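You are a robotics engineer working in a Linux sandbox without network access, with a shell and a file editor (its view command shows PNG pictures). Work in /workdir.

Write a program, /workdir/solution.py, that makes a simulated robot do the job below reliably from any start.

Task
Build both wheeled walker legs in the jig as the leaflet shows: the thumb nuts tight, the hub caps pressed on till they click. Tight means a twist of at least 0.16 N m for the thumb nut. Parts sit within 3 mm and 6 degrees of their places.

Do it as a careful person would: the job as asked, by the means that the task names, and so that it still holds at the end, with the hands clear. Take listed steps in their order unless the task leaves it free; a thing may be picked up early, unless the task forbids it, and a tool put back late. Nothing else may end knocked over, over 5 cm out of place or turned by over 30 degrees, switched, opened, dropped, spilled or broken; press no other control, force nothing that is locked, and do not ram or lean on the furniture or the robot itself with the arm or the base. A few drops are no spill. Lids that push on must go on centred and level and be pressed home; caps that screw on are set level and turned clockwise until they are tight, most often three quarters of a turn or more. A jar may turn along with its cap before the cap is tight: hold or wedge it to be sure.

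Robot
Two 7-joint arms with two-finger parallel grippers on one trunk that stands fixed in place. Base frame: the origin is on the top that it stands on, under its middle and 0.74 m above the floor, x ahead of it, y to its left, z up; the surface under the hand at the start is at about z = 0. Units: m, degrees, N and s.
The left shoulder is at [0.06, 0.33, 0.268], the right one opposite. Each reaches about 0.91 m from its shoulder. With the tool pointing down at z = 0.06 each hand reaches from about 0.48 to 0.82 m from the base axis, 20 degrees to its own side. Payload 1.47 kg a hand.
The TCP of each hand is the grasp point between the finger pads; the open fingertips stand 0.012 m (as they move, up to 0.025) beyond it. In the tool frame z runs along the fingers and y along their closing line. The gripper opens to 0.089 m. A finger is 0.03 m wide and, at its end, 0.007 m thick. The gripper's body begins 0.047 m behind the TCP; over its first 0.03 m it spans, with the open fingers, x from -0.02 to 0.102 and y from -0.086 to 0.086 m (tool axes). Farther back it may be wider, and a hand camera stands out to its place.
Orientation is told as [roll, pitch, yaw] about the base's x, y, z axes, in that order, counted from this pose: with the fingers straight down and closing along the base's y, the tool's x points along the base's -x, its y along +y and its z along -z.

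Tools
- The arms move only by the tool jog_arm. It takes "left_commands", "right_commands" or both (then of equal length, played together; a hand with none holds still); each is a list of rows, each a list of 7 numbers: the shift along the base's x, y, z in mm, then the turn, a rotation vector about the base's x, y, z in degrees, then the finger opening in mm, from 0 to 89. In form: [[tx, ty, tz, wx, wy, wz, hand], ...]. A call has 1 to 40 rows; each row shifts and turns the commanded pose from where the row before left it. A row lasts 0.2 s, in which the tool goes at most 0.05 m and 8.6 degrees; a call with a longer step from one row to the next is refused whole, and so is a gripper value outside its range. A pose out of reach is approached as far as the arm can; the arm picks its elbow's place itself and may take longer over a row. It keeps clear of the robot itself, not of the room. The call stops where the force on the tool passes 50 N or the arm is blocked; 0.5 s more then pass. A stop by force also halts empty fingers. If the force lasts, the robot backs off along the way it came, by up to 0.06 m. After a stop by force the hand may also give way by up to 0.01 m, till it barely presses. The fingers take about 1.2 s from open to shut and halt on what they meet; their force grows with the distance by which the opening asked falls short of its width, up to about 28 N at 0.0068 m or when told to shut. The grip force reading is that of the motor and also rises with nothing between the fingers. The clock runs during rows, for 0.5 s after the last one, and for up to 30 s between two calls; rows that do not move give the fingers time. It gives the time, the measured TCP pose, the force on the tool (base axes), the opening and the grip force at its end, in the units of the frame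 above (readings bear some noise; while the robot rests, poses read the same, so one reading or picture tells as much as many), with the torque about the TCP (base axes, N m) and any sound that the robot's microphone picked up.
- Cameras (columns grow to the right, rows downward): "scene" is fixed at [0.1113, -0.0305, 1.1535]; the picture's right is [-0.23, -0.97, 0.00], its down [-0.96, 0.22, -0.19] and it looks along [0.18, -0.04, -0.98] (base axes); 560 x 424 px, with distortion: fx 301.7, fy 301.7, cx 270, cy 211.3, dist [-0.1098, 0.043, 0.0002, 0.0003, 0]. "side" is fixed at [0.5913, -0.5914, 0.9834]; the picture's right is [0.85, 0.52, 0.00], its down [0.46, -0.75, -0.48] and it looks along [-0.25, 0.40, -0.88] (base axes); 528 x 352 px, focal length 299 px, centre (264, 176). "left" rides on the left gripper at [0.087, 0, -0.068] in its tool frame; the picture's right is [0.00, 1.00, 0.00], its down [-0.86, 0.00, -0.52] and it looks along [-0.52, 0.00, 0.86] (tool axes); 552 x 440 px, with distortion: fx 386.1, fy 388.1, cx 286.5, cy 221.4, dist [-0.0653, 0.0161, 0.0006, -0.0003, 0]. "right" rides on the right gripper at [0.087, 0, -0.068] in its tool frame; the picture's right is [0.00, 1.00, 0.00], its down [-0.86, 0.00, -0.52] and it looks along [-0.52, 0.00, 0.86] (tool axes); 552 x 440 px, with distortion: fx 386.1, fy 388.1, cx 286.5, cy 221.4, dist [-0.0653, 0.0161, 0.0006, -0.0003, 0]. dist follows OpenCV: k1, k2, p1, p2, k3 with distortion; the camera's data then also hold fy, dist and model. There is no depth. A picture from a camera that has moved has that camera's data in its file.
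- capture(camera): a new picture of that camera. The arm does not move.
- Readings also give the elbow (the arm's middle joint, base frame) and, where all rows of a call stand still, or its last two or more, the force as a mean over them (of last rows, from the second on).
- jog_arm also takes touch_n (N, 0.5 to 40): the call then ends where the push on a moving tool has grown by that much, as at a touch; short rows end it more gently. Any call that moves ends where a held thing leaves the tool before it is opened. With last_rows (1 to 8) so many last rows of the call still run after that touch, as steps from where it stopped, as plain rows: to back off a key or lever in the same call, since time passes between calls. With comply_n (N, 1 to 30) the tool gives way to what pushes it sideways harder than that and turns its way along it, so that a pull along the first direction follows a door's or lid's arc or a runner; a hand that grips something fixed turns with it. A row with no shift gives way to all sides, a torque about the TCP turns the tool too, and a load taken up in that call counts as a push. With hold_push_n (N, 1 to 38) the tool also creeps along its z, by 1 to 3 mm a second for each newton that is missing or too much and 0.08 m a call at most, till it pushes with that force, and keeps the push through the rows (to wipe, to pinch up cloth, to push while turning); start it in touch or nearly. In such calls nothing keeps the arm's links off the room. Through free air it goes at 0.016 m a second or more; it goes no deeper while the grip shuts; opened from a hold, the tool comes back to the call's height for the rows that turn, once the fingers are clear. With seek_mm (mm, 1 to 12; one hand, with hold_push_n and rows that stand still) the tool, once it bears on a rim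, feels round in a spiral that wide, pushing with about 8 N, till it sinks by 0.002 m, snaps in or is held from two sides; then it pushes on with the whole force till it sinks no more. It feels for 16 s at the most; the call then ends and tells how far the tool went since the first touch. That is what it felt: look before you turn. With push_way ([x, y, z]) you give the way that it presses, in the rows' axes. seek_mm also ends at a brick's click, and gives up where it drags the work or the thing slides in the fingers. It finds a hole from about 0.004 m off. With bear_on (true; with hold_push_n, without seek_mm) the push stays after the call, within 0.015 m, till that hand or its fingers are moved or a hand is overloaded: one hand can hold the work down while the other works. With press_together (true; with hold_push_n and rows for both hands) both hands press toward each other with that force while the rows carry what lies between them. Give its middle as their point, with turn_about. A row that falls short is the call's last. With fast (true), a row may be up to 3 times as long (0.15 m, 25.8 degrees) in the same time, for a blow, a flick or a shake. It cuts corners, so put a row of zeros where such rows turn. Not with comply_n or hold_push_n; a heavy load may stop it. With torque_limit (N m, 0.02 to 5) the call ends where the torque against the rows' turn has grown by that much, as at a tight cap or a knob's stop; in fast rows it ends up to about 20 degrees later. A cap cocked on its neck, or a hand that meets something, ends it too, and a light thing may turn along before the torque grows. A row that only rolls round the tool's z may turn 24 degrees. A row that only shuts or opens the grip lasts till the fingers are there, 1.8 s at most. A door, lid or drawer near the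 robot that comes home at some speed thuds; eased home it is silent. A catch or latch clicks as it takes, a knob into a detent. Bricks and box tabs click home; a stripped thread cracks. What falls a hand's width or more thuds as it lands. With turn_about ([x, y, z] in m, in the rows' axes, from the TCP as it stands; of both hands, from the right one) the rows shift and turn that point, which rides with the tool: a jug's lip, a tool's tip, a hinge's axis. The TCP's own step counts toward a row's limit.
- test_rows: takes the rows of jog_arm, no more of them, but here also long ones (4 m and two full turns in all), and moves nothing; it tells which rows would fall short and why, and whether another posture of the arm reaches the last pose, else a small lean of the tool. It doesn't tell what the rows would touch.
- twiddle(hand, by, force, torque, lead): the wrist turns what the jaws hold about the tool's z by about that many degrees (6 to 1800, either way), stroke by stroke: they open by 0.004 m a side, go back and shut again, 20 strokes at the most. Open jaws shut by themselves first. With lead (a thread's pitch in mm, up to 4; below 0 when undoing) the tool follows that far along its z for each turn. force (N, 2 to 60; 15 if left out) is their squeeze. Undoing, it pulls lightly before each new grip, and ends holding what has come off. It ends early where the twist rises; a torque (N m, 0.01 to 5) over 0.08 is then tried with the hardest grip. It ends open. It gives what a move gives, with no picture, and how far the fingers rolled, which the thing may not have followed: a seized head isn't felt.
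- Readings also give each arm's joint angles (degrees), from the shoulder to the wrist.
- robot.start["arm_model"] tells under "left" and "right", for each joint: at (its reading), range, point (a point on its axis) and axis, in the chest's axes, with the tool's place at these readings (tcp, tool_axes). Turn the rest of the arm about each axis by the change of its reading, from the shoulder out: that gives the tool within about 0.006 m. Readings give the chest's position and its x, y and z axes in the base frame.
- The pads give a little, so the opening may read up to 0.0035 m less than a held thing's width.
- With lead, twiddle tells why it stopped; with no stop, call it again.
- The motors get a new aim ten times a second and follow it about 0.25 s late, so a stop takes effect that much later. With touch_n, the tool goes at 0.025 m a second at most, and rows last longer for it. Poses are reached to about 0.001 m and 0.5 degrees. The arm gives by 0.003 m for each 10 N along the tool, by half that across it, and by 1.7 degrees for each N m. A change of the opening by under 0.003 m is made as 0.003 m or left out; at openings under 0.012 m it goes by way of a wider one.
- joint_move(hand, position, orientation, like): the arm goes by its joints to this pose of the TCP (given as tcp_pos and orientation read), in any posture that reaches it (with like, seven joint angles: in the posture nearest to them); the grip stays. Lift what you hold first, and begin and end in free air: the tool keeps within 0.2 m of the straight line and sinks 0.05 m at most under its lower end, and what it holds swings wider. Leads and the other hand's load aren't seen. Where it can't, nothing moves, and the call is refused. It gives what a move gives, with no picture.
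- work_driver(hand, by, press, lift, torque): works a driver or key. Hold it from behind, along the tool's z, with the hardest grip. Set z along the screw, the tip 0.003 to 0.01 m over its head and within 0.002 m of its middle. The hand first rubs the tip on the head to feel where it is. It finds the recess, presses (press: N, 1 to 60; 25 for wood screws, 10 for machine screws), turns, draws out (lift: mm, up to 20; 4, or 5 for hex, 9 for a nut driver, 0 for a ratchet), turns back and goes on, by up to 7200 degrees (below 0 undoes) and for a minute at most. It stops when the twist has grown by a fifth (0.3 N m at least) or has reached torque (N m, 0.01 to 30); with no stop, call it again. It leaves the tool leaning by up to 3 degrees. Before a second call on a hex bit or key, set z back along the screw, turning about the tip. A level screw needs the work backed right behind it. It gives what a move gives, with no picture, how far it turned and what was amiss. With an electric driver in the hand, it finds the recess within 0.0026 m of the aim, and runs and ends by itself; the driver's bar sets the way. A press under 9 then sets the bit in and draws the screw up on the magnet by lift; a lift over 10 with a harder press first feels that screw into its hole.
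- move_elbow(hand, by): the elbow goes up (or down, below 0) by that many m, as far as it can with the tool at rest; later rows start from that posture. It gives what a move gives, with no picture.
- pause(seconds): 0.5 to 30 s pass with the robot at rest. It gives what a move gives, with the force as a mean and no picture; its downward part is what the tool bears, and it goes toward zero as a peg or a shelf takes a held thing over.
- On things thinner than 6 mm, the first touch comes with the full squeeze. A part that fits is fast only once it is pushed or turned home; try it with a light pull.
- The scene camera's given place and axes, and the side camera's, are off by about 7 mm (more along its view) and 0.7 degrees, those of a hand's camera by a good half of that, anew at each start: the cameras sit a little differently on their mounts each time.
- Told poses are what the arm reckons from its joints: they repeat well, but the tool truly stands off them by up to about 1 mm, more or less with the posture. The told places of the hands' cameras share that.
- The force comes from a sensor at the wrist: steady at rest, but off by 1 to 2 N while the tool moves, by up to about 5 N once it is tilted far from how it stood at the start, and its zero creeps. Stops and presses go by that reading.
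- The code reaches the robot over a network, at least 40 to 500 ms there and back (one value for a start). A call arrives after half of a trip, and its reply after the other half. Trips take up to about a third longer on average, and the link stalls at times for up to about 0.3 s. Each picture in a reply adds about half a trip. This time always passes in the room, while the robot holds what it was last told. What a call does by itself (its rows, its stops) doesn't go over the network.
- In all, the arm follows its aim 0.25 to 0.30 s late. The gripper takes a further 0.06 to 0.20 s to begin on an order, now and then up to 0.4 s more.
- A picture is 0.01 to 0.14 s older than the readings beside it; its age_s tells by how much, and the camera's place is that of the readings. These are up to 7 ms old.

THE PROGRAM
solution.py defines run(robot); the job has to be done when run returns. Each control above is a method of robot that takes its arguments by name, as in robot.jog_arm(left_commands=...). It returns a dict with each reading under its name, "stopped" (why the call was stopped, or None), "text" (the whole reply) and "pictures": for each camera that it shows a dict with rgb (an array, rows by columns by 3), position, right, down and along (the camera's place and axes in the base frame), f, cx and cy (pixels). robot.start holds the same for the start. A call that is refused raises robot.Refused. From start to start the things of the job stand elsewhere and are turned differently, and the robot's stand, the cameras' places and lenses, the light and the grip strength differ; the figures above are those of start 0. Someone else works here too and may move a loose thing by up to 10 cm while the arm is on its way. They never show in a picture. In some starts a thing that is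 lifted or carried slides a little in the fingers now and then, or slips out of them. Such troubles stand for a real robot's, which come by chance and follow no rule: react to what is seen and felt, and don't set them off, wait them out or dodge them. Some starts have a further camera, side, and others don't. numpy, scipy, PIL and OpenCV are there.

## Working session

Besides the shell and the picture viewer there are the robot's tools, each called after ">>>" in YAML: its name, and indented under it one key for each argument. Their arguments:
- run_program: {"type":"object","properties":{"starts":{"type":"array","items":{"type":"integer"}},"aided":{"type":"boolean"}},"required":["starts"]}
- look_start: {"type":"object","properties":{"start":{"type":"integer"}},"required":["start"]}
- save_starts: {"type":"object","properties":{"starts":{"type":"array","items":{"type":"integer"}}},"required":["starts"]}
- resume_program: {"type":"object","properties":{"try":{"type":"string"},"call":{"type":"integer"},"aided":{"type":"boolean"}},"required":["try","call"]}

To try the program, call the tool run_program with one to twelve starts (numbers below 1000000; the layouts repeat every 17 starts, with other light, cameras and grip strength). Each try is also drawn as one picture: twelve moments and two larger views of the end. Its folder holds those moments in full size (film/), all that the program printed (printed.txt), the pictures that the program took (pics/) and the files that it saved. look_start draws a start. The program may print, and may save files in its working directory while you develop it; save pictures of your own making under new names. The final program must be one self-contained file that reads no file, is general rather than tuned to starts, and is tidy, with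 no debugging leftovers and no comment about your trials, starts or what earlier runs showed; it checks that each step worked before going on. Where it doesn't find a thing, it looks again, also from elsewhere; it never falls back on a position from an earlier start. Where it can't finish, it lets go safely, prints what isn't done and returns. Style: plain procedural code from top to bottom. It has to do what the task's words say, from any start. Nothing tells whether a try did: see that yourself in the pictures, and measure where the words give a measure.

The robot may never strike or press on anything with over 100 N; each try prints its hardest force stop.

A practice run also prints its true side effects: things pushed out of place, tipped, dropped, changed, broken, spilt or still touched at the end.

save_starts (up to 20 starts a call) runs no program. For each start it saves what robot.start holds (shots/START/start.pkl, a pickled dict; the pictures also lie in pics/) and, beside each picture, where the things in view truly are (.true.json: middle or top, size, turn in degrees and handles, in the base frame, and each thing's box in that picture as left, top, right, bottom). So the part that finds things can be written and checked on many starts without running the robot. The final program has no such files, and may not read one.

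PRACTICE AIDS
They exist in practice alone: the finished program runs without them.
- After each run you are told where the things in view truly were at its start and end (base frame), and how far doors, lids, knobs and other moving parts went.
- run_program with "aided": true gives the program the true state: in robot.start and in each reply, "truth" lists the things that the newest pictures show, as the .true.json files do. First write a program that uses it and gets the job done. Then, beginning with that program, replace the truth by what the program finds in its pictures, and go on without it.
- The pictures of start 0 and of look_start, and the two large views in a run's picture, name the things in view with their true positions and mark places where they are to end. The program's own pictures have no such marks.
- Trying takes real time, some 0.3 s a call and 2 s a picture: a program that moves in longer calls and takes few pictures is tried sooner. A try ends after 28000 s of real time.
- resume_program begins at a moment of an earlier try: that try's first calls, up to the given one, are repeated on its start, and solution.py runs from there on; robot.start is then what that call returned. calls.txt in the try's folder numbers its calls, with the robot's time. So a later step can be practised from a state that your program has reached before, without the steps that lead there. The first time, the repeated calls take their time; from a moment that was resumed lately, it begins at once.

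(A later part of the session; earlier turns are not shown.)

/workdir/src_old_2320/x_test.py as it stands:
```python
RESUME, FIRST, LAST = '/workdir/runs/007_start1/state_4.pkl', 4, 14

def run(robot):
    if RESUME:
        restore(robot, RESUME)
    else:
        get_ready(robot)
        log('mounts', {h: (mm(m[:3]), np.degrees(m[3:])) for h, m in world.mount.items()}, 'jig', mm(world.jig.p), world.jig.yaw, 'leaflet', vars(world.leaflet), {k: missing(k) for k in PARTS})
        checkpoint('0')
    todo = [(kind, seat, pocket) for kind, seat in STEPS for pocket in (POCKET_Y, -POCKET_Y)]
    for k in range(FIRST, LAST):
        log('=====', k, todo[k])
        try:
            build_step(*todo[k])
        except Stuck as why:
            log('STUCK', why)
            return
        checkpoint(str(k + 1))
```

```bash
cd /workdir; cat src/e_job.py
```

```text
# ---------------------------------------------------------------- taking a part

SPARE = 0.013
STRADDLE = 0.013
TIGHT = 0.23
ROLLING = {"nut": 180, "bearing": 60}
TILTS = (20, 30, 40, 50)


def others(thing):
    return [other for other in world.things if other is not thing]


def roomy(poses, opening, things):
    """Those of the poses at which the hand is clear of the things, with a penalty where it is only just."""
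    if not poses:
        return []
    balls = gripper_balls(opening)
    gaps = table_gap(np.array([balls[:, :3] @ R.T + p for p, R, _ in poses]), balls[:, 3], footprints(things))
    return [(p, R, penalty + 4 * max(1 - gap / 0.014, 0) ** 2) for (p, R, penalty), gap in zip(poses, gaps)
            if gap > 0.0005]


def grasp_poses(thing, tilts):
    """Tool poses to take a thing with: a leg across its tube with the camera away from the axle, others any way."""
    part = PARTS[thing.kind]
    if thing.kind == "leg":
        ways = [(on_thing(thing, (x, 0, 0)), thing.yaw + 180, tilt, 60 * abs(x + 0.01) + tilt / 10)
                for x in np.arange(-0.06, 0.045, 0.01) for tilt in tilts]
    else:
        ways = [(thing.p, yaw, tilt, tilt / 10) for yaw in range(0, 360, 10) for tilt in tilts]
    poses = []
    for foot, yaw, tilt, penalty in ways:
        R = tool_axes(yaw, tilt)
        tips = foot + UP * (part.hold + 0.007 * np.sin(np.radians(tilt))) + R[:, 0] * 0.008 * (tilt > 0)
        poses.append((tips - R[:, 2] * tip_depth(part.width), R, penalty))
    return poses


def grip_on(thing, hand, p, R):
    """Where a thing lies in the tool frame when it is taken at a pose."""
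    return SimpleNamespace(hand=hand, thing=thing, at=R.T @ (thing.p - p), axes=R.T @ spin(thing.yaw))


def plan_holding(grip, opening, poses, **options):
    """The best posture for one of the poses, as if the hand had this grip."""
    kept = world.opening, world.grip
    world.opening, world.grip = {**world.opening, grip.hand: opening}, grip
    plan = choose_posture(grip.hand, poses, top=HOVER, **options) if poses else None
    world.opening, world.grip = kept
    return plan


def plan_grasp(thing, among, hand, tilts=(0,)):
    """The best posture for a hand to take a thing from among others, with the fingers closer in where it is tight."""
    if apart(thing.p, SHOULDER[hand]) < 0.72:
        for spare in (SPARE, 0.008, 0.0045):
            opening = PARTS[thing.kind].width + spare
            poses = roomy(grasp_poses(thing, tilts), opening, among)
            plan = poses and plan_holding(grip_on(thing, hand, *poses[len(poses) // 2][:2]), opening, poses)
            if plan:
                plan.thing, plan.opening, plan.cost = thing, opening, plan.cost + 400 * (SPARE - spare)
                return plan
    return None


def within_reach(thing, among, hands=HANDS):
    return any(plan_grasp(thing, among, hand) for hand in sorted(hands, key=lambda h: apart(thing.p, SHOULDER[h])))


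def carrying(grip, foot, yaw):
    """The tool's pose with the held part standing upright at a place."""
    R = spin(yaw) @ grip.axes.T
    return foot - R @ grip.at, R


def foot_of(grip):
    return tcp(grip.hand) + axes_of(grip.hand) @ grip.at


def fit_held(view, grip):
    """The grip with the part where the picture shows it between the fingers.

    Only a leg is long enough to show in one picture how deep and how level it is held.
    """
    def placed(x):
        return grip.at + x[:3], turn([0, x[3], 0]) @ grip.axes

    def scene(x):
        at, axes = placed(x)
        return [(view, (corners @ axes.T + at) @ view.tool_R.T + view.tool_p, tint)
                for corners, tint in LOOKS[grip.thing.kind]]

    spread = (0.004, 0.0005, 0.004, 0.05) if grip.thing.kind == "leg" else (0.004, 0.0005, 1e-6, 1e-6)
    x, seen, found = fit(scene, np.zeros(4), spread, (12, 6, 3, 2, 2))
    at, axes = placed(x)
    return SimpleNamespace(**{**vars(grip), "at": at, "axes": axes, "match": seen @ found / max(seen.sum(), 1e-6)})


def let_go(hand, kind):
    world.grip = None
    set_fingers(hand, PARTS[kind].width + SPARE)


def descend(hand, p, R, step, force):
    """Goes down to a pose and corrects the way on it; tells whether it got there without meeting anything."""
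    for share in (0.4, 1.0):
        if glide(hand, at_height(p, tcp(hand)[2] + share * (p[2] - tcp(hand)[2])), R, step=step, touch_n=force):
            return False
    return True


def take(plan):
    """Goes to a thing, looks at it closely and lifts it; tells whether it did, or has to plan anew."""
    hand, R, kind, part = plan.hand, plan.R, plan.thing.kind, PARTS[plan.thing.kind]
    grip, expected = grip_on(plan.thing, hand, plan.p, R), new_thing(kind, plan.thing.p, plan.thing.yaw)
    set_fingers(hand, 0.089)
    if not travel(plan):
        log("no way")
        return False
    high = look(hand)
    notice(high)
    thing = grip.thing = min(loose(kind), key=lambda other: apart(other.p, expected.p), default=None)
    if thing is None or apart(thing.p, expected.p) > 0.006 or abs(wrap(thing.yaw - expected.yaw)) > 4:
        log("moved", thing and vars(thing))
        return False
    p, R = carrying(grip, thing.p, thing.yaw)
    world.opening[hand] = plan.opening
    if not roomy([(p, R, 0)], plan.opening - 0.002, others(thing)) or glide(hand, p + UP * (part.height + 0.010), R):
        log("no room")
        return False
    low = look(hand)
    near = refine([low], thing, reaches=(14, 8, 4, 2.5, 2))
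    both = refine([high, low], near, rise_spread=0.0005)
    log(kind, hand, "high", mm(thing.p), round(thing.yaw, 2), "low", mm(near.p - thing.p), f"m{near.match:.2f} s{near.seen:.2f}", "both", mm(both.p - thing.p), f"m{both.match:.2f}", true_of(thing))
    if near.match < 0.5 or apart(near.p, thing.p) > 0.003:
        return False
    p, R = carrying(grip, both.p, both.yaw)
    if not descend(hand, p, R, 0.003, 4):
        log("blocked", mm(tcp(hand) - p))
        return False
    set_fingers(hand, part.width - 0.008)
    if not holds(hand, kind):
        log("bad width", width_of(hand))
        let_go(hand, kind)
        return False
    view = look(hand)
    grip.at = view.tool_R.T @ (both.p - view.tool_p) * [1, 0, 1]
    grip.first = fit_held(view, grip)
    log("gripped", width_of(hand), world.now[hand + "_finger_force"], "at", mm(grip.at), "seen", mm(grip.first.at - grip.at), round(grip.first.match, 2))
    grip.at[0] += (grip.first.at[0] - grip.at[0]) * 0.5
    world.things.remove(thing)
    world.grip = grip
    rises = [0.002, 0.004, 0.006, 0.010]
    rest = max(HOVER - tcp(hand)[2] - sum(rises), 0.001)
    jog(hand, [(UP * step, STILL) for step in rises + [rest / 6] * 6])
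    return True


def has_slid(view, grip):
    """Whether the held part is no longer where it was when it was gripped."""
    now = fit_held(view, grip)
    log("   held", mm(now.at - grip.first.at), round(now.match, 2))
    return now.match < 0.6 * grip.first.match or np.linalg.norm(now.at - grip.first.at) > 0.001


def plan_carry(grip, places, among, **options):
    """The best posture to set the held part down in, at one of the places (foot, yaw, penalty)."""
    opening = PARTS[grip.thing.kind].width + SPARE
    poses = roomy([(*carrying(grip, foot, yaw), penalty) for foot, yaw, penalty in places], opening, among)
    plan = plan_holding(grip, opening, poses, **options)
    if plan:
        plan.foot, plan.yaw = plan.p + plan.R @ grip.at, np.degrees(np.arctan2(*(plan.R @ grip.axes)[1::-1, 0]))
    return plan


def plan_fitting(grip, pocket, seat):
    """The best posture to bring the held part to its seat in."""
    kind = grip.thing.kind
    if kind == "leg":
        return plan_carry(grip, [(on_thing(world.jig, (0, pocket, seat)), world.jig.yaw, 0)], others(grip.thing))
    beside = [other for other in others(grip.thing) if other not in world.stacks[pocket][1:]]
    for backing, penalty in ((0.062, 0), (0.028, 6)):
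        places = [(at_height(axle_of(pocket), seat), yaw, penalty) for yaw in range(0, 360, 10)]
        plan = plan_carry(grip, places, beside, rolling=ROLLING.get(kind, 0), backing=backing)
        if plan:
            return plan
    return None


# ---------------------------------------------------------------- making room

def axle_of(pocket):
    stack = world.stacks[pocket]
    return on_thing(stack[0], (AXLE_X, 0, 0)) if stack else on_thing(world.jig, (AXLE_X, pocket, 0))


def wheels_to_come():
    return [new_thing("wheel", at_height(axle_of(pocket), dict(STEPS)["wheel"])) for pocket in world.stacks]


def free_round(thing, among):
    """The gap between a thing and other things as seen from above; none if it is not well on the table."""
    balls = part_balls(thing.kind)
    centres = on_thing(thing, balls[:, :3]) * [1, 1, 0]
    return table_gap(centres[None], balls[:, 3], footprints(among))[0] * on_table(centres, 0.055).all()


def put_aside(grip, hands=HANDS):
    """Sets the held part down on a free place of the table from which one of these hands can take it from above."""
    hand, kind = grip.hand, grip.thing.kind
    grid = np.dstack([*np.mgrid[-0.3:0.31:0.03, -0.51:0.52:0.03], np.zeros((21, 35))]).reshape(-1, 3) + world.jig.p
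    grid = grid[on_table(grid, 0.055) & (grid[:, 0] > 0.16)]
    for _ in range(10):
        among, places = world.things + wheels_to_come(), []
        for p in grid:
            penalty = 4 * apart(p, tcp(hand)) + 16 * sum((apart(p, SHOULDER[h]) - 0.45) ** 2 for h in {hand, *hands})
            for yaws in np.arange(0, 360, 20).reshape(18 if kind == "leg" else 1, -1):
                gap = free_round(new_thing(kind, p, yaws[0]), among)
                places += [(p, yaw, penalty + 4 * max(1 - gap / 0.07, 0)) for yaw in yaws if gap > 0.02]
        plan = plan_carry(grip, sorted(places, key=lambda place: place[2])[:450], among)
        if plan is None:
            break
        thing = new_thing(kind, at_height(plan.foot, 0), plan.yaw)
        grid = grid[np.linalg.norm(grid - thing.p, axis=1) > 0.05]
        if not within_reach(thing, among, hands) or not travel(plan):
            continue
        notice(look(hand), but=kind)
        if free_round(thing, world.things) < 0.015:
            continue
        if lower(hand, plan.p[2] + 0.02, 0.005, 4):
            lower(hand, plan.p[2] - 0.012, 0.001, 3)
        log("put aside", kind, mm(thing.p), "foot", mm(foot_of(grip)))
        if foot_of(grip)[2] < 0.03:
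            let_go(hand, kind)
            world.things.append(thing)
            return rise(hand)
    raise Stuck(f"there is no free place to set a {kind} down")


def shaded(thing, wheel):
    """Whether a thing could no longer be taken once a wheel hangs on its axle."""
    if apart(thing.p, wheel.p) > 0.2:
        return False
    among = [other for other in others(thing) if other.built or other.kind != "wheel"]
    return (apart(thing.p, wheel.p) < PARTS["wheel"].radius + PARTS[thing.kind].radius + 0.005
            or not within_reach(thing, among + [wheel]))


# ---------------------------------------------------------------- putting a part in its place

def press(hand, p, R, least, most):
    """Pushes straight down until the tool is at a pose and pushes with least, or it clicks, or the push reaches most.

    The loaded arm gives way sideways, which each step takes out. It ends unloaded and tells how far above the pose.
    """
    zero, aim, twisted, sank = force_on(hand), tcp(hand), STILL, 0.0
    world.heard = ""
    for _ in range(32):
        here, push = tcp(hand), force_on(hand) - zero
        above = here[2] - p[2]
        log("   press", mm(here - p), np.round(push, 1), np.round(twist_to(hand, R), 1), width_of(hand))
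        if push[2] > most or above < -0.004 or (above < 0.0008 and push[2] >= least) or "click" in world.heard:
            break
        shift, twist = 0.8 * (p - here + 0.00015 * push), 0.6 * twist_to(hand, R)
        shift[2] = -0.002 - min(0.0001 * max(push[2], 0) + min(sank, max(above, 0)), 0.0003 * (most - push[2]))
        if move_by(hand, shift, twist, 0.002):
            return above
        aim, twisted, sank = aim + shift, twisted + twist, max(here[2] - tcp(hand)[2], 0)
    if push[2] > 3:
        move_by(hand, here - aim, -twisted, 0.003)
    return above


def roll_room(hand, way, most, p):
    """How far the tool can roll at a place close by, clockwise for way 1 and anticlockwise for way -1."""
    path = list(solve_joints(hand, p, axes_of(hand), joints_of(hand))[0])
    for angle in range(10, most + 1, 10):
        q, found = solve_joints(hand, p, spin(-way * angle) @ axes_of(hand), path[-1], 6)
        if not found[0]:
            break
        path.append(q[0])
    gap, slack = arm_gap(hand, path, [joints_of(OTHER[hand])]), slack_of(np.array(path), 6)
    free = (gap > min(gap[0] - 0.001, 0.008)) & (slack > min(slack[0] - 1, 10))
    return 10 * (int(np.cumprod(free).sum()) - 1)


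def wring_down(hand, p):
    """Works a tight part down its axle to a height by twisting it to and fro under a light push."""
    for _ in range(12):
        here = tcp(hand)
        if here[2] < p[2]:
            break
        ahead, back = (min(roll_room(hand, way, 50, at_height(here, p[2])), 45) for way in (1, -1))
        swings = (rolls(-ahead - back) + rolls(ahead + back)) * (1 if here[2] < p[2] + 0.010 else 2)
        jog(hand, [((p - here) * [0.5, 0.5, 0], STILL)] + rolls(ahead) + swings + rolls(-ahead), hold_push_n=9)
        log("   wrung", mm(tcp(hand) - p), force_on(hand), world.now[hand + "_wrist_torque"], width_of(hand))
        if here[2] - tcp(hand)[2] < 0.001:
            break


def press_home(hand, thing, R):
    """Presses a part down its axle with the fingertips, one on each side of it; tells how far above its seat it ends."""
    part = PARTS[thing.kind]
    glide(hand, tcp(hand) + UP * (part.height - part.hold + 0.008), R)
    set_fingers(hand, STRADDLE)
    p = thing.p + UP * (part.height + tip_depth(STRADDLE))
    glide(hand, at_height(p, tcp(hand)[2] - 0.003), R, step=0.003)
    lower(hand, p[2] - 0.004, 0.002, 3)
    return press(hand, p, R, 42 if thing.kind == "cap" else 12, 42)


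def in_place(hand, thing):
    """Lifts the hand off a part and sees whether that sits where it should."""
    glide(hand, at_height(tcp(hand), AXLE_TOP + 0.055))
    world.opening[hand] = 0.089
    glide(hand, at_height(tcp(hand), HOVER))
    seen = refine([look(hand)], thing, LOOKS[thing.kind][:None if thing.kind == "leg" else 1])
    log(thing.kind, "in place?", mm(seen.p - thing.p), round(seen.yaw - thing.yaw, 2), f"m{seen.match:.2f} s{seen.seen:.2f}", true_of(thing))
    good = seen.match > 0.5 and apart(seen.p, thing.p) < 0.003 and abs(seen.yaw - thing.yaw) < 2
    if good and thing.kind == "leg":
        thing.p, thing.yaw = seen.p, seen.yaw
    return good


def lay_leg(grip, pocket, seat):
    """Lays the held leg between the blocks of a pocket; tells whether it lies there."""
    hand, leg = grip.hand, grip.thing
    foot = on_thing(world.jig, (0, pocket, seat))
    for _ in range(3):
        glide(hand, *carrying(grip, foot + UP * 0.05, world.jig.yaw))
        now = fit_held(look(hand), grip)
        log("   held", mm(now.at - grip.at), round(now.match, 2), np.round(Rotation.from_matrix(now.axes @ grip.axes.T).as_rotvec(degrees=True), 2))
        if now.match < 0.6:
            break
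        grip.at, grip.axes = now.at * [1, 0, 1], now.axes
        for over in (0.028, 0.018):
            glide(hand, *carrying(grip, foot + UP * over, world.jig.yaw), step=0.008)
        lower(hand, tcp(hand)[2] - 0.021, 0.001, 4)
        log("leg down", mm(foot_of(grip) - foot), force_on(hand), world.now[hand + "_wrist_torque"])
        if foot_of(grip)[2] < seat + 0.0025:
            let_go(hand, "leg")
            leg.p, leg.yaw = foot, world.jig.yaw
            return in_place(hand, leg)
    return put_aside(grip)


def find_axle(views, pocket):
    """The foot of the leg under an axle, from what shows of the axle and of the last part on it."""
    leg, top = world.stacks[pocket][0], world.stacks[pocket][-1]
    lift = UP * (top.p[2] - leg.p[2])
    shapes = [(corners + lift, tint) for corners, tint in LOOKS[top.kind][:1] if top is not leg]
    if top.kind == "nut":
        shapes += [(corners + lift, tint) for corners, tint in LOOKS["nut"][1:]]
    else:
        shapes += [(lathe((0.004, lift[2] + PARTS[top.kind].height), (0.004, AXLE_TOP - 0.0015), (0.0029, AXLE_TOP)), None),
                   (circle(0.0029, AXLE_TOP), None)]
    return refine(views, new_thing("axle", axle_of(pocket)), shapes, reaches=(6, 3, 2, 2), rise_spread=0.0005)


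def over_axle(grip, pocket, seat):
    """Brings the held part just over an axle's tip and gives the tool's pose with it seated, or None if it slid."""
    hand, kind = grip.hand, grip.thing.kind
    top = axle_of(pocket) + UP * AXLE_TOP
    p, R = carrying(grip, top + UP * 0.022, grip.yaw)
    views = []
    for back in (grip.backing, 0.0)[:1 if kind in ("wheel", "cap") else 2]:
        glide(hand, p - R[:, 0] * back, R)
        views.append(look(hand))
    if has_slid(views[-1], grip):
        return None
    axle = find_axle(views, pocket)
    log("axle", mm(R.T @ (axle.p - axle_of(pocket))), f"m{axle.match:.2f} s{axle.seen:.2f}", mm(axle.p))
    if axle.match < 0.35 or apart(axle.p, top) > 0.005:
        raise Stuck("an axle is not where it should be")
    for over in (0.016, 0.009, 0.005):
        p, R = carrying(grip, at_height(axle.p, top[2] + over), grip.yaw)
        glide(hand, p, R, step=0.015 if over > 0.01 else 0.004)
    log("   approach", mm(tcp(hand) - p), np.round(twist_to(hand, R), 2))
    return carrying(grip, at_height(axle.p, seat), grip.yaw)


def regrip(hand, p, most):
    """Opens the fingers from the nut, rolls back and takes it again, upright at p."""
    shut, upright = world.opening[hand], np.degrees(np.cross(axes_of(hand)[:, 2], -UP))
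    jog(hand, [(STILL, STILL, PARTS["nut"].width + 0.009)] + [((p - tcp(hand)) / 3, upright / 3)] * 3
        + rolls(-roll_room(hand, -1, most, p)) + [(STILL, STILL, shut)])


def screw_down(hand, p):
    """Turns the nut in the fingers down its thread stroke by stroke, gripping anew at p; gives the twist it took."""
    world.grip, zero, twist = None, world.now[hand + "_wrist_torque"][2], 0.0
    for _ in range(24):
        ahead = roll_room(hand, 1, 320, p)
        snug = jog(hand, [(-UP * 0.0015, STILL)] + rolls(ahead), torque_limit=0.1)
        log("   stroke", ahead, bool(snug), mm(tcp(hand) - p), force_on(hand), world.now[hand + "_wrist_torque"], width_of(hand), joints_of(hand))
        look(hand); log("   ", world.now[hand + "_wrist_torque"], true_of(new_thing("nut", p)))
        regrip(hand, p, 110 if snug else 320)
        if not holds(hand, "nut"):
            break
        for k in range(roll_room(hand, 1, 110, p) // 5 if snug else 0):
            jog(hand, [(STILL, -UP * 2.5)] * 2)
            twist = world.now[hand + "_wrist_torque"][2] - zero
            log("   tighten", f"twist {twist:.2f}", mm(tcp(hand) - p), force_on(hand), world.now[hand + "_wrist_torque"], width_of(hand), world.now[hand + "_orientation"])
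            if abs(twist) > TIGHT:
                look(hand); log("   ", world.now[hand + "_wrist_torque"], true_of(new_thing("nut", p)))
                return abs(twist)
            if k > 2 and abs(twist) < 0.04:
                break
    return abs(twist)


def thread(grip, pocket, seat):
    """Puts the held part on an axle and brings it home; tells whether it is there."""
    hand, thing, kind, stack = grip.hand, grip.thing, grip.thing.kind, world.stacks[pocket]
    tip = axle_of(pocket)[2] + AXLE_TOP
    for _ in range(4):
        seated = over_axle(grip, pocket, seat)
        if seated is None:
            return put_aside(grip)
        p, R = seated
        lower(hand, p[2] + tip - 0.010 - seat, 0.001, 3)
        log("entered", mm(foot_of(grip) - at_height(p + R @ grip.at, 0)), force_on(hand))
        if foot_of(grip)[2] < tip - {"spacer": 0.004, "bearing": 0.0007, "wheel": 0.008, "nut": 0.0007, "cap": 0.008}[kind]:
            break
        glide(hand, at_height(tcp(hand), tcp(hand)[2] + 0.022))
    else:
        return put_aside(grip)
    thing.p = at_height(p + R @ grip.at, seat)
    if kind == "nut":
        twist = screw_down(hand, at_height(thing.p, p[2] + 0.001))
        let_go(hand, kind)
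        return in_place(hand, thing) and twist > 0.17
    if kind == "bearing":
        under = stack[-1].p[2] + PARTS[stack[-1].kind].height - PARTS[kind].hold
        wring_down(hand, p + UP * (max(under - seat, 0) + 0.002))
    else:
        if tcp(hand)[2] > p[2] + 0.012:
            glide(hand, p + UP * 0.008, R, step=0.004, touch_n=5)
        lower(hand, p[2] - 0.002, 0.001, 4)
    above = tcp(hand)[2] - p[2]
    log("let go", mm(tcp(hand) - p), force_on(hand))
    let_go(hand, kind)
    if kind in ("bearing", "cap") or above > 0.0012:
        above = press_home(hand, thing, R)
        log("pressed", mm(above), "click" in world.heard)
    return in_place(hand, thing) and abs(above) < (0.0045 if kind == "cap" else 0.003)


# ---------------------------------------------------------------- the job

def cheapest(plans):
    return min(filter(None, plans), key=lambda plan: plan.cost, default=None)


def next_plan(kind, seat, pocket):
    """Which thing to take next for a step; if it is only to be put aside, also the hands that are to fit it later."""
    if not loose(kind):
        survey([kind], [], near=world.lost_at.get(kind))
    if not loose(kind):
        raise Stuck(f"a {kind} cannot be found")
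    if kind == "wheel":
        wheel = wheels_to_come()[list(world.stacks).index(pocket)]
        for thing in world.things:
            if not thing.built and thing.kind not in ("board", "wheel") and shaded(thing, wheel):
                for tilts in ((0,), TILTS):
                    plan = cheapest(plan_grasp(thing, others(thing), hand, tilts) for hand in HANDS)
                    if plan:
                        return plan, HANDS
    sample = loose(kind)[0]
    pose = min(grasp_poses(sample, (0,)), key=lambda pose: pose[2])[:2]
    fitting = {hand: plan_fitting(grip_on(sample, hand, *pose), pocket, seat) for hand in HANDS}
    able = [hand for hand in HANDS if fitting[hand]]
    if not able:
        raise Stuck(f"neither hand can bring a {kind} to its place")
    for tilts in ((0,), TILTS):
        plans = list(filter(None, (plan_grasp(thing, others(thing), hand, tilts)
                                   for thing in loose(kind) for hand in HANDS)))
        for plan in plans:
            plan.cost += 8 * apart(plan.thing.p, axle_of(pocket)) + (fitting[plan.hand].cost if plan.hand in able else 40)
        if plans:
            plan = cheapest(plans)
            return plan, able if tilts == TILTS or plan.hand not in able else None
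    raise Stuck(f"no {kind} is within reach")


def bring(grip, pocket, seat):
    """Carries the held part to the jig and fits it; tells whether it is in its place."""
    for _ in range(3):
        plan = plan_fitting(grip, pocket, seat)
        if plan and travel(plan, ROLLING.get(grip.thing.kind, 0)):
            grip.yaw, grip.backing = plan.yaw, plan.backing
            return (lay_leg if grip.thing.kind == "leg" else thread)(grip, pocket, seat)
    return put_aside(grip)


def build_step(kind, seat, pocket):
    """Fits one part, and tries again where it was moved, slipped or did not go home."""
    world.barred = {hand: [] for hand in HANDS}
    for _ in range(12):
        plan, takers = next_plan(kind, seat, pocket)
        hand = plan.hand
        try:
            if take(plan):
                grip = world.grip
                if takers:
                    put_aside(grip, takers)
                elif bring(grip, pocket, seat) or (missing(kind) > 0 and not log("NOT IN PLACE")):
                    grip.thing.built = True
                    world.stacks[pocket].append(grip.thing)
                    world.things.append(grip.thing)
                    return
        except Dropped:
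            world.lost_at[plan.thing.kind] = at_height(tcp(hand), 0)
            log("DROPPED", mm(tcp(hand)))
            let_go(hand, plan.thing.kind)
            rise(hand)
            set_fingers(hand, 0.089)
            view = look(hand)
            notice(view)
            survey([plan.thing.kind], [view], near=world.lost_at[plan.thing.kind], rounds=4)
        rise(hand)
    raise Stuck(f"a {kind} could not be fitted")


def get_ready(robot):
    world.robot, world.now, world.heard, world.grip = robot, robot.start, "", None
    world.rng, world.things, world.lost_at = np.random.default_rng(0), [], {}
    world.stacks, world.barred = {POCKET_Y: [], -POCKET_Y: []}, {hand: [] for hand in HANDS}
    world.opening, world.mount = dict.fromkeys(HANDS, 0.089), dict.fromkeys(HANDS, np.zeros(6))
    first = {camera: make_view(picture, camera) for camera, picture in robot.start["pictures"].items()}
    world.jig = find_jig(list(first.values()))
    world.leaflet = new_thing("leaflet", on_thing(world.jig, (0.17, 0, 0)))
    world.leaflet.half_width = 0.30
    views = calibrate("left") + calibrate("right")
    views = [mounted(first[hand], world.mount[hand]) for hand in HANDS] + views
    find_leaflet()
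    for view in views:
        notice(view)
    survey(list(PARTS), views)
```

```bash
cd /workdir; cat src/z_dev.py src/x_test.py dev/offline.py dev/show.py; ls dev; ls runs | tail -20
```

```text
# ================================================================ development hooks
import pickle, time, os
np.set_printoptions(precision=4, suppress=True, linewidth=200)
NAME = {'walker leg': 'leg', 'spacer': 'spacer', 'ball bearing': 'bearing', 'walker wheel': 'wheel', 'thumb nut': 'nut',
        'hub cap': 'cap', 'left parts board': 'board', 'right parts board': 'board'}
DEV = SimpleNamespace(n=0, calls=0, truth=[], t0=time.time())


def log(*a):
    print(f"[{DEV.calls} t{world.now.get('clock', 0):.0f} r{time.time() - DEV.t0:.0f}]", *a, flush=True)


def mm(v):
    return np.round(np.asarray(v, float) * 1000, 2).tolist()


_call = call
def call(name, **arguments):
    DEV.calls += 1
    try:
        return _call(name, **arguments)
    finally:
        r = world.now
        extra = {k: v for k, v in r.items() if not k.startswith(('left_', 'right_', 'chest', 'head', 'stop')) and 'joints allow' not in k and k not in ('text', 'clock', 'pictures', 'truth')}
        if any(word in r['text'].lower() for word in ('click', 'crack', 'thud', 'sound', 'heard')):
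            log('    SOUND', [line for line in r['text'].splitlines() if any(word in line.lower() for word in ('click', 'crack', 'thud', 'sound', 'heard'))])
        if (r['stopped'] and 'changed by as much' not in r['stopped']) or extra:
            log('   ', name, 'stopped:', (r['stopped'] or '')[:90], extra)


def look(hand):
    call("pause", seconds=0.5)
    DEV.calls += 1
    r = world.robot.capture(camera=hand)
    DEV.truth = r.get('truth', [])
    v = make_view(r["pictures"][hand], hand)
    v.n = DEV.calls
    d = dict(vars(v)); d['rgb'] = r["pictures"][hand]['rgb']; d['clear'] = np.packbits(v.clear > 0); d['truth'] = DEV.truth
    d['now'] = {k: x for k, x in world.now.items() if k not in ('pictures', 'arm_model')}
    if SAVE_VIEWS:
        pickle.dump(d, open(f'view_{DEV.calls:04d}.pkl', 'wb'))
    return v


def true_of(thing):
    c = [t for t in DEV.truth if NAME.get(t['name']) == thing.kind]
    if not c:
        return None
    t = min(c, key=lambda t: apart(t['centre'], thing.p) + 0.2 * abs(t['foot_top_z'][0] - thing.p[2]))
    return f"true {t['centre'][:2]} z{t['foot_top_z']} tilt {t['tilt']} yaw {t['yaw']}"


def plain(x):
    if isinstance(x, SimpleNamespace):
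        return ('ns', type(x).__name__, {k: plain(v) for k, v in vars(x).items()})
    if isinstance(x, list):
        return [plain(v) for v in x]
    if isinstance(x, dict):
        return {k: plain(v) for k, v in x.items()}
    return x


def unplain(x):
    if isinstance(x, tuple) and x and isinstance(x[0], str) and x[0] == 'ns':
        return (Thing if x[1] == 'Thing' else SimpleNamespace)(**{k: unplain(v) for k, v in x[2].items()})
    if isinstance(x, list):
        return [unplain(v) for v in x]
    if isinstance(x, dict):
        return {k: unplain(v) for k, v in x.items()}
    return x


def checkpoint(tag):
    log('CHECKPOINT', tag)
    state = {k: plain(v) for k, v in vars(world).items() if k not in ('robot', 'now', 'heard', 'grip')}
    pickle.dump((DEV.calls, state), open(f'state_{tag}.pkl', 'wb'))


def restore(robot, path):
    DEV.calls, state = pickle.load(open(path, 'rb'))
    vars(world).update({k: unplain(v) for k, v in state.items()})
    world.robot, world.now, world.heard, world.grip = robot, robot.start, '', None
    world.lost_at = getattr(world, 'lost_at', {})
    world.barred = {h: [] for h in HANDS}
    for pocket, stack in world.stacks.items():
        stack[:] = [min((t for t in world.things if t.kind == s.kind and t.built), key=lambda t: np.linalg.norm(t.p - s.p)) for s in stack]


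SAVE_VIEWS = True
RESUME, FIRST, LAST = None, 0, 14

def run(robot):
    import traceback
    print('wall start', time.strftime('%H:%M:%S'))
    try:
        if RESUME:
            restore(robot, RESUME)
        else:
            get_ready(robot)
            log('mounts', {h: (mm(m[:3]), np.degrees(m[3:])) for h, m in world.mount.items()}, 'jig', mm(world.jig.p), world.jig.yaw, 'leaflet', vars(world.leaflet), {k: missing(k) for k in PARTS})
            checkpoint('0')
        todo = [(kind, seat, pocket) for kind, seat in STEPS for pocket in (POCKET_Y, -POCKET_Y)]
        for k in range(FIRST, LAST):
            log('=====', k, todo[k])
            build_step(*todo[k])
            checkpoint(str(k + 1))
        log('ALL DONE')
    except Stuck as why:
        log('STUCK', why)
    except Exception:
        log('CRASH', traceback.format_exc())
    print('wall end', time.strftime('%H:%M:%S'), 'cpu', time.process_time())
import pickle, sys, json, time, numpy as np, cv2
np.set_printoptions(precision=3,suppress=True,linewidth=200)
def load(*extra):
    g={'log':lambda *a:None,'mm':lambda v:np.round(np.asarray(v,float)*1000,2).tolist(),'true_of':lambda t:None}
    src=''.join(open('/workdir/src/'+f).read() for f in ('a_head.py','b_arm.py','c_vision.py')+extra)
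    exec(compile(src,'sol','exec'),g); return g
def start(s): return pickle.load(open(f'/workdir/shots/{s}/start.pkl','rb'))
def truth(s): return json.load(open(f'/workdir/shots/{s}/pics/000_scene.true.json'))['things']
def init(g,now,jig=(0.39,-0.06)):
    w=g['world']; w.now=now; w.rng=np.random.default_rng(0); w.heard=''
    w.opening={h:0.089 for h in g['HANDS']}; w.grip=None; w.lost_at={}; w.barred={'left':[],'right':[]}; w.stacks={0.072:[],-0.072:[]}; w.mount={h:np.zeros(6) for h in g['HANDS']}
    w.jig=g['new_thing']('jig',[*jig,0]); w.leaflet=g['new_thing']('leaflet',[jig[0]+0.17,jig[1],0]); w.leaflet.half_width=0.30; w.things=[]
    return w

JIGS={0:(.389,-.16),1:(.389,-.06),2:(.389,-.11),3:(.339,-.01),4:(.339,-.11),5:(.339,-.01),6:(.339,-.11),7:(.389,-.06),8:(.389,-.06),9:(.339,-.01),10:(.239,.09),11:(.339,-.01),12:(.389,-.16),13:(.339,-.06),14:(.389,-.06),15:(.389,-.16),16:(.389,-.06)}
NAME={'walker leg':'leg','spacer':'spacer','ball bearing':'bearing','walker wheel':'wheel','thumb nut':'nut','hub cap':'cap','left parts board':'board','right parts board':'board'}
def alltruth(s):
    import glob
    T={}
    for f in glob.glob(f'/workdir/shots/{s}/pics/*.true.json'):
        for t in json.load(open(f))['things']: T[(t['name'],tuple(t['centre']))]=t
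    return list(T.values())
def setup(g,s):
    w=init(g,start(s),JIGS[s%17]); T=alltruth(s)
    L=[t for t in T if 'leaflet' in t['name']][0]
    w.leaflet=g['new_thing']('leaflet',[L['centre'][0]-0.0965,L['centre'][1],0],L['yaw']+90); w.leaflet.half_width=0.22
    w.things=[g['new_thing'](NAME[t['name']],[*t['centre'][:2],t['foot_top_z'][0]],t['yaw']+(90 if 'leg' in t['name'] else 0)) for t in T if t['name'] in NAME]
    if s%17==0 and sum(t.kind=='bearing' for t in w.things)<4:
        b=[t for t in w.things if t.kind=='board' and t.p[1]>0][0]; w.things.append(g['new_thing']('bearing',max((g['on_thing'](b,(k*0.058,0,0.02)) for k in (-1,1)),key=lambda p:p[1])))
    if sum(t.kind=='board' for t in w.things)<2:
        b=[t for t in w.things if t.kind=='board'][0]; P=[t.p for t in w.things if t.kind in('bearing','spacer') and g['apart'](t.p,b.p)>0.1]
        d=P[0]-P[1]; w.things.append(g['new_thing']('board',np.mean(P,0)*[1,1,0],np.degrees(np.arctan2(d[1],d[0]))))
    return w

def getview(g,path,mount=None):
    from types import SimpleNamespace
    d=pickle.load(open(path,'rb')); d['raw']=d['rgb']
    d['rgb']=cv2.GaussianBlur(np.asarray(d['rgb'],np.float32),(0,0),0.6)
    d['clear']=np.unpackbits(d['clear'])[:d['rgb'].shape[0]*d['rgb'].shape[1]].reshape(d['rgb'].shape[:2]).astype(np.float32)
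    v=SimpleNamespace(**d)
    return g['mounted'](v,mount[v.camera]) if mount else v
def getstate(g,path):
    from types import SimpleNamespace
    def un(x):
        if isinstance(x,tuple) and x and isinstance(x[0],str) and x[0]=='ns': return (g['Thing'] if x[1]=='Thing' else SimpleNamespace)(**{k:un(v) for k,v in x[2].items()})
        if isinstance(x,list): return [un(v) for v in x]
        if isinstance(x,dict): return {k:un(v) for k,v in x.items()}
        return x
    n,st=pickle.load(open(path,'rb')); vars(g['world']).update({k:un(v) for k,v in st.items()}); return g['world']
def draw(g,v,shapes,scale=1,crop=None,gamma=0.8,mask=True,dots=True):
    im=np.ascontiguousarray(v.raw[:,:,::-1]).copy(); im=(255*(im/255.)**gamma).astype(np.uint8)
    if mask: im[v.clear<0.5,0]=np.minimum(im[v.clear<0.5,0].astype(int)+60,255)
    x0,y0=0,0
    if crop is not None:
        c,r=crop; x0,y0=int(c[0]-r),int(c[1]-r); im=cv2.copyMakeBorder(im,300,300,300,300,0)[y0+300:y0+300+2*r,x0+300:x0+300+2*r]
    im=cv2.resize(im,None,fx=scale,fy=scale,interpolation=cv2.INTER_CUBIC)
    for corners in shapes:
        wts,_=g['outline'](v,corners); uv=(g['project'](v,wts@corners)-[x0,y0]+0.5)*scale-0.5
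        for p in uv:
            if np.abs(p).max()<5000: cv2.circle(im,(int(round(p[0]*8)),int(round(p[1]*8))),8,(0,255,0),-1,cv2.LINE_AA,3)
    cv2.putText(im,str(v.n),(3,14),0,0.5,(0,255,255),1)
    return im
def sheet(ims,cols,out='/workdir/pics/m0.png'):
    H=max(i.shape[0] for i in ims);W=max(i.shape[1] for i in ims)
    ims=[cv2.copyMakeBorder(i,0,H-i.shape[0],0,W-i.shape[1],0) for i in ims]
    while len(ims)%cols: ims.append(ims[0]*0)
    cv2.imwrite(out,np.vstack([np.hstack(ims[k:k+cols]) for k in range(0,len(ims),cols)]))
from offline import *
# usage: show.py run cols scale crop(cx,cy,r or -) numbers...
g=load('d_find.py','e_job.py')
import glob
run=glob.glob(f'/workdir/runs/{sys.argv[1]}_*')[0]; cols=int(sys.argv[2]); sc=float(sys.argv[3])
crop=None if sys.argv[4]=='-' else list(map(int,sys.argv[4].split(',')))
ims=[]
for n in sys.argv[5:]:
    v=getview(g,f'{run}/view_{int(n):04d}.pkl')
    ims.append(draw(g,v,[],sc,None if crop is None else (crop[:2],crop[2]),mask=False))
sheet(ims,cols)
cal005.npy
cal005b.npy
fake.py
geo.py
hull.pkl
kin.py
lib0.py
mont.py
names.py
offline.py
show.py
t1.py
t10.py
t11.py
t12.py
t13.py
t14.py
t15.py
t16.py
t17.py
t18.py
t19.py
t2.py
t20.py
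t21.py
t22.py
t23.py
t24.py
t25.py
t26.py
t3.py
t4.py
t5.py
t6.py
t6b.py
t7.py
t8.py
t9.py
vis0.py
008_start1
009_start1
010_start1
011_start1
012_start0
012_start10
012_start13
012_start5
013_start102
013_start103
013_start104
013_start105
013_start107
013_start108
013_start109
013_start111
013_start112
013_start113
013_start115
013_start116
```

```bash
cd /workdir/runs; ls 013_start108 | head -20; head -c 1500 013_start108/calls.txt; echo; grep -i -c refus 013_*/calls.txt; grep -i refus 013_start108/calls.txt | cut -c1-500 | head -8
```

```text
calls.txt
film
film.png
pics
printed.txt
solution.py
state_0.pkl
state_1.pkl
view_0004.pkl
view_0009.pkl
view_0013.pkl
view_0017.pkl
view_0022.pkl
view_0027.pkl
view_0033.pkl
view_0037.pkl
view_0041.pkl
view_0045.pkl
view_0050.pkl
view_0055.pkl
1 4.5 s joint_move
2 6.1 s jog_arm
3 7.2 s pause
4 7.3 s capture
5 10.8 s joint_move
6 13.9 s joint_move
7 14.8 s jog_arm
8 15.9 s pause
9 16.1 s capture
10 19.6 s joint_move
11 20.6 s jog_arm
12 21.7 s pause
13 21.8 s capture
14 26.5 s joint_move
15 28.0 s jog_arm
16 29.1 s pause
17 29.2 s capture
18 31.0 s jog_arm
19 34.2 s joint_move
20 35.6 s jog_arm
21 36.8 s pause
22 36.9 s capture
23 38.6 s jog_arm
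24 43.6 s joint_move
25 45.2 s jog_arm
26 46.3 s pause
27 46.4 s capture
28 48.0 s jog_arm
29 51.2 s joint_move
30 55.4 s joint_move
31 56.3 s jog_arm
32 57.4 s pause
33 57.5 s capture
34 63.4 s joint_move
35 64.2 s jog_arm
36 65.3 s pause
37 65.4 s capture
38 69.0 s joint_move
39 69.8 s jog_arm
40 71.0 s pause
41 71.1 s capture
42 75.3 s joint_move
43 76.8 s jog_arm
44 77.9 s pause
45 78.0 s capture
46 79.8 s jog_arm
47 83.0 s joint_move
48 84.5 s jog_arm
49 85.6 s pause
50 85.8 s capture
51 87.6 s jog_arm
52 90.8 s joint_move
53 92.3 s jog_arm
54 93.5 s pause
55 93.6 s capture
56 95.1 s jog_arm
57 98.7 s joint_move
58 101.3 s joint_move
59 102.4 s pause
60 102.5 s capture
61 104.1 s joint_move
62 105.2 s pause
63 105.3 s capture
64 117.5 s joint_move
65 118.7 s pause
66 118.8 s capture
67 125.4 s joint_move
68 126.5 s pause
69 126.6 s capture
70 131.1 s joint_move
71 132.2 s pause
72 132.3 s capture
73 135.4 s joint_move
74 136.5 s pause
75 136.7 s capture
76 140.6 s joint_move
77 142.4 s joint_move
78 143.5 s pause
79 143.6 s capture
80 147.2 s joint_move
81 148.3 s pause
013_start102/calls.txt:0
013_start103/calls.txt:0
013_start104/calls.txt:0
013_start105/calls.txt:0
013_start107/calls.txt:0
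013_start108/calls.txt:0
013_start109/calls.txt:0
013_start111/calls.txt:0
013_start112/calls.txt:0
013_start113/calls.txt:0
013_start115/calls.txt:0
013_start116/calls.txt:0
```

```bash
cd /workdir/runs; grep -h "leaflet\|REFUSED\|OFF " 013_*/printed.txt | cut -c1-260 | head -70
```

```text
[59 t103 r188] leaflet [(np.float64(-0.17), 0.38, np.float64(0.98)), (np.float64(-0.17), 0.37, np.float64(0.98)), (np.float64(-0.15), 0.36, np.float64(1.0)), (np.float64(-0.17), 0.36, np.float64(0.98)), (np.float64(-0.15), 0.33, np.float64(1.0))] []
[62 t106 r194] leaflet [(np.float64(-0.17), 0.37, np.float64(0.98)), (np.float64(-0.16), 0.36, np.float64(1.0)), (np.float64(-0.15), 0.36, np.float64(1.0)), (np.float64(-0.17), 0.36, np.float64(0.98)), (np.float64(-0.15), 0.34, np.float64(0.98))] []
[119 t224 r465] mounts {'left': ([7.58, -1.79, -6.52], array([ 0.0958,  0.4604, -0.943 ])), 'right': ([-3.58, -0.9, 8.04], array([-0.1485, -0.217 , -0.1211]))} jig [389.49, -160.16, 0.0] 0.01777501667354659 leaflet {'kind': 'leaflet', 'p': array([ 0.5683, -0.1
[58 t109 r211] leaflet [(np.float64(-0.07), 0.42, np.float64(0.88)), (np.float64(-0.07), 0.4, np.float64(0.88)), (np.float64(-0.06), 0.38, np.float64(0.92)), (np.float64(-0.05), 0.36, np.float64(0.92)), (np.float64(-0.01), 0.32, np.float64(0.89))] [[0.679, -0.
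[61 t113 r221] leaflet [(np.float64(-0.05), 0.4, np.float64(0.91)), (np.float64(-0.07), 0.39, np.float64(0.88)), (np.float64(-0.17), 0.34, np.float64(0.9)), (np.float64(-0.0), 0.33, np.float64(0.89)), (np.float64(-0.09), 0.32, np.float64(0.91))] [[0.679, -0.06
[126 t262 r549] mounts {'left': ([5.76, 3.06, -3.95], array([-0.1042,  0.0886, -0.4046])), 'right': ([1.34, 2.71, -4.31], array([ 0.0354, -0.0239, -0.2741]))} jig [389.89, -60.42, 0.0] -0.14535538990527738 leaflet {'kind': 'leaflet', 'p': array([ 0.565 , -0.06
[58 t95 r165] leaflet [(np.float64(-0.2), 0.48, np.float64(0.9)), (np.float64(-0.2), 0.46, np.float64(0.9)), (np.float64(-0.19), 0.41, np.float64(0.91)), (np.float64(-0.13), 0.3, np.float64(0.95)), (np.float64(-0.14), 0.3, np.float64(0.94))] []
[67 t122 r232] mounts {'left': ([2.24, 5.61, -1.83], array([-0.2886, -0.0021,  0.0314])), 'right': ([0.4, 0.27, 3.52], array([ 0.1026,  0.1214, -0.4382]))} jig [390.37, -109.42, 0.0] 0.22014934751113255 leaflet {'kind': 'leaflet', 'p': array([ 0.5807, -0.1995,
[58 t108 r202] leaflet [(np.float64(-0.0), 0.38, np.float64(0.93)), (np.float64(0.0), 0.38, np.float64(0.92)), (np.float64(-0.01), 0.37, np.float64(0.93)), (np.float64(0.01), 0.37, np.float64(0.92)), (np.float64(0.01), 0.36, np.float64(0.92))] [[0.608, 0.002, 
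[61 t112 r210] leaflet [(np.float64(0.01), 0.41, np.float64(0.92)), (np.float64(-0.01), 0.41, np.float64(0.92)), (np.float64(-0.01), 0.4, np.float64(0.92)), (np.float64(-0.01), 0.39, np.float64(0.93)), (np.float64(0.01), 0.39, np.float64(0.92))] [[0.608, 0.002
[96 t197 r391] mounts {'left': ([-1.06, 2.14, 3.72], array([ 0.1226,  0.1998, -0.3523])), 'right': ([-4.02, 3.06, 1.22], array([0.0664, 0.3748, 0.4028]))} jig [339.91, -10.43, 0.0] -0.1521395074472059 leaflet {'kind': 'leaflet', 'p': array([ 0.5104, -0.0129,  
[263 t509 r1040] REFUSED left [ -37. -104.  -15.  149.  -20.  134.  102.]
[264 t509 r1040] REFUSED left [ -37. -104.  -15.  149.  -20.  134.  102.]
[265 t509 r1041] REFUSED left [ -37. -104.  -15.  149.  -20.  134.  102.]
[58 t103 r194] leaflet [(np.float64(-0.01), 0.42, np.float64(0.9)), (np.float64(-0.01), 0.4, np.float64(0.92)), (np.float64(-0.01), 0.4, np.float64(0.9)), (np.float64(-0.0), 0.39, np.float64(0.92)), (np.float64(-0.01), 0.38, np.float64(0.91))] [[0.615, -0.01, 
[61 t106 r201] leaflet [(np.float64(-0.01), 0.42, np.float64(0.9)), (np.float64(-0.0), 0.38, np.float64(0.92)), (np.float64(-0.01), 0.38, np.float64(0.9)), (np.float64(0.1), 0.35, np.float64(0.9)), (np.float64(0.1), 0.33, np.float64(0.9))] [[0.615, -0.01, 0.13
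[83 t158 r322] mounts {'left': ([-5.92, 1.66, 3.61], array([-0.1166,  0.2432,  0.6217])), 'right': ([-1.81, 3.9, 3.08], array([-0.0527, -0.4157,  0.6238]))} jig [339.86, -10.65, 0.0] -0.933507518558284 leaflet {'kind': 'leaflet', 'p': array([ 0.5028, -0.0137, 
[60 t102 r189] leaflet [(np.float64(-0.12), 0.38, np.float64(0.86)), (np.float64(-0.11), 0.36, np.float64(0.89)), (np.float64(-0.11), 0.36, np.float64(0.88)), (np.float64(-0.05), 0.32, np.float64(0.88)), (np.float64(-0.14), 0.31, np.float64(0.9))] [[0.629, -0.
[63 t105 r196] leaflet [(np.float64(-0.11), 0.36, np.float64(0.98)), (np.float64(-0.12), 0.35, np.float64(1.0)), (np.float64(-0.11), 0.35, np.float64(0.98)), (np.float64(-0.11), 0.34, np.float64(1.0)), (np.float64(-0.05), 0.32, np.float64(0.92))] []
[82 t148 r297] mounts {'left': ([-3.14, 2.81, 6.48], array([-0.2131,  0.396 , -0.4291])), 'right': ([5.72, 3.69, -3.03], array([-0.5349,  0.1418, -0.3122]))} jig [339.78, -110.03, 0.0] 0.008613841489142588 leaflet {'kind': 'leaflet', 'p': array([ 0.5058, -0.11
[123 t215 r435] REFUSED right [ 22. -43.  -5. 156.  55.  16.  19.]
[124 t215 r435] REFUSED right [ 22. -43.  -6. 156.  55.  16.  19.]
[125 t215 r436] REFUSED right [ 22. -43.  -6. 156.  55.  16.  19.]
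[126 t215 r438] REFUSED right [ 37. -44. -20. 156.  45.  17.  28.]
[127 t215 r438] REFUSED right [ 37. -44. -20. 156.  45.  17.  28.]
[128 t215 r439] REFUSED right [ 37. -44. -20. 156.  45.  17.  28.]
[129 t215 r441] REFUSED right [  7. -47.   8. 155.  66.  19.   9.]
[130 t215 r442] REFUSED right [  7. -47.   8. 155.  66.  19.   9.]
[131 t215 r442] REFUSED right [  7. -47.   8. 155.  66.  19.   9.]
[132 t215 r453] REFUSED right [  5. -31.  -7. 147.  53.  13.  32.]
[133 t215 r454] REFUSED right [  5. -31.  -7. 147.  53.  13.  32.]
[134 t215 r455] REFUSED right [  5. -31.  -7. 147.  53.  13.  32.]
[135 t215 r466] REFUSED right [-14. -47.  13. 153.  69.  20.  81.]
[136 t215 r467] REFUSED right [-14. -47.  13. 153.  69.  20.  81.]
[137 t215 r467] REFUSED right [-14. -47.  13. 153.  69.  20.  81.]
[139 t230 r484] REFUSED right [ 43. -24. -15. 138.  52.  15.  19.]
[141 t232 r489] REFUSED right [ 48. -15. -19. 128.  54.  17.  19.]
[143 t235 r496] REFUSED right [ 42. -21. -17. 134.  53.  16. -33.]
[144 t235 r508] REFUSED right [ 22. -49. -20. 155.  44.  22.  72.]
[145 t235 r509] REFUSED right [ 19. -50. -20. 157.  44.  21.  82.]
[146 t235 r511] REFUSED right [ 19. -51. -18. 158.  45.  22.  75.]
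[147 t235 r522] REFUSED right [ 51. -57. -44. 146.  23.  29. -54.]
[148 t235 r522] REFUSED right [ 51. -57. -44. 146.  23.  29. -54.]
[149 t235 r523] REFUSED right [ 51. -57. -44. 146.  23.  29. -54.]
[150 t235 r533] REFUSED right [ 29. -24.   7. 140.  52.  13.  21.]
[151 t235 r534] REFUSED right [ 29. -24.   7. 140.  52.  13.  21.]
[152 t235 r534] REFUSED right [ 29. -24.   7. 140.  52.  13.  21.]
[153 t235 r545] REFUSED right [-15. -42. -16. 156.  48.  16. -64.]
[154 t235 r546] REFUSED right [-15. -42. -16. 156.  48.  16. -64.]
[155 t235 r546] REFUSED right [-15. -42. -16. 156.  48.  16. -64.]
[156 t235 r557] REFUSED right [  0. -49. -33. 154.  34.  21.  -5.]
[157 t235 r558] REFUSED right [  0. -49. -33. 154.  34.  21.  -5.]
[158 t235 r558] REFUSED right [  0. -49. -33. 154.  34.  21.  -5.]
[160 t258 r573] REFUSED right [ 24. -21.   3. 135.  61.   3.   2.]
[161 t258 r574] REFUSED right [ 24. -21.   3. 135.  61.   3.   2.]
[162 t258 r574] REFUSED right [ 24. -21.   3. 135.  61.   3.   2.]
[163 t258 r581] REFUSED right [ -2. -23. -16. 128.  34.  23. -59.]
[164 t258 r583] REFUSED right [ 22. -32. -31. 146.  85. -16. -82.]
[165 t258 r584] REFUSED right [  7. -24. -15. 138.  52.  15. -50.]
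[58 t94 r184] leaflet [(np.float64(-0.0), 0.43, np.float64(0.92)), (np.float64(-0.0), 0.42, np.float64(0.92)), (np.float64(-0.02), 0.42, np.float64(0.92)), (np.float64(-0.02), 0.41, np.float64(0.92)), (np.float64(-0.0), 0.36, np.float64(0.92))] [[0.664, -0.015
[61 t97 r191] leaflet [(np.float64(-0.02), 0.41, np.float64(0.92)), (np.float64(-0.0), 0.4, np.float64(0.92)), (np.float64(-0.07), 0.31, np.float64(0.93)), (np.float64(0.02), 0.32, np.float64(0.9)), (np.float64(-0.12), 0.32, np.float64(0.9))] [[0.664, -0.015, 
[105 t185 r411] mounts {'left': ([2.9, -0.57, -1.11], array([-0.1241, -0.1241,  0.19  ])), 'right': ([-0.64, -0.23, 0.25], array([-0.1643, -0.3426, -0.5032]))} jig [389.73, -60.24, 0.0] -0.11650686143919774 leaflet {'kind': 'leaflet', 'p': array([ 0.5621, -0.0
[58 t113 r211] leaflet [(np.float64(0.03), 0.45, np.float64(0.92)), (np.float64(0.03), 0.43, np.float64(0.92)), (np.float64(0.04), 0.41, np.float64(0.93)), (np.float64(0.04), 0.4, np.float64(0.93)), (np.float64(-0.03), 0.32, np.float64(0.92))] [[0.626, 0.031, 
[115 t257 r520] mounts {'left': ([1.8, -3.06, -1.91], array([-0.2838,  0.5637, -0.0819])), 'right': ([5.03, -3.85, -2.27], array([ 0.1854, -0.3306, -0.1109]))} jig [339.65, -10.32, 0.0] -0.16085947558180838 leaflet {'kind': 'leaflet', 'p': array([0.5332, 0.029
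[430 t889 r2017] REFUSED left [ 50. -15.  -6. 135.  52.  14. -16.]
[431 t889 r2018] REFUSED left [ 50. -15.  -6. 134.  53.  14. -16.]
[432 t889 r2020] REFUSED left [ 50. -15.  -6. 134.  53.  14. -16.]
[433 t889 r2021] REFUSED left [ 66. -15. -21. 134.  52.  14.  -6.]
[434 t889 r2022] REFUSED left [ 66. -15. -21. 134.  52.  14.  -6.]
[435 t889 r2023] REFUSED left [ 66. -15. -21. 134.  52.  14.  -6.]
```

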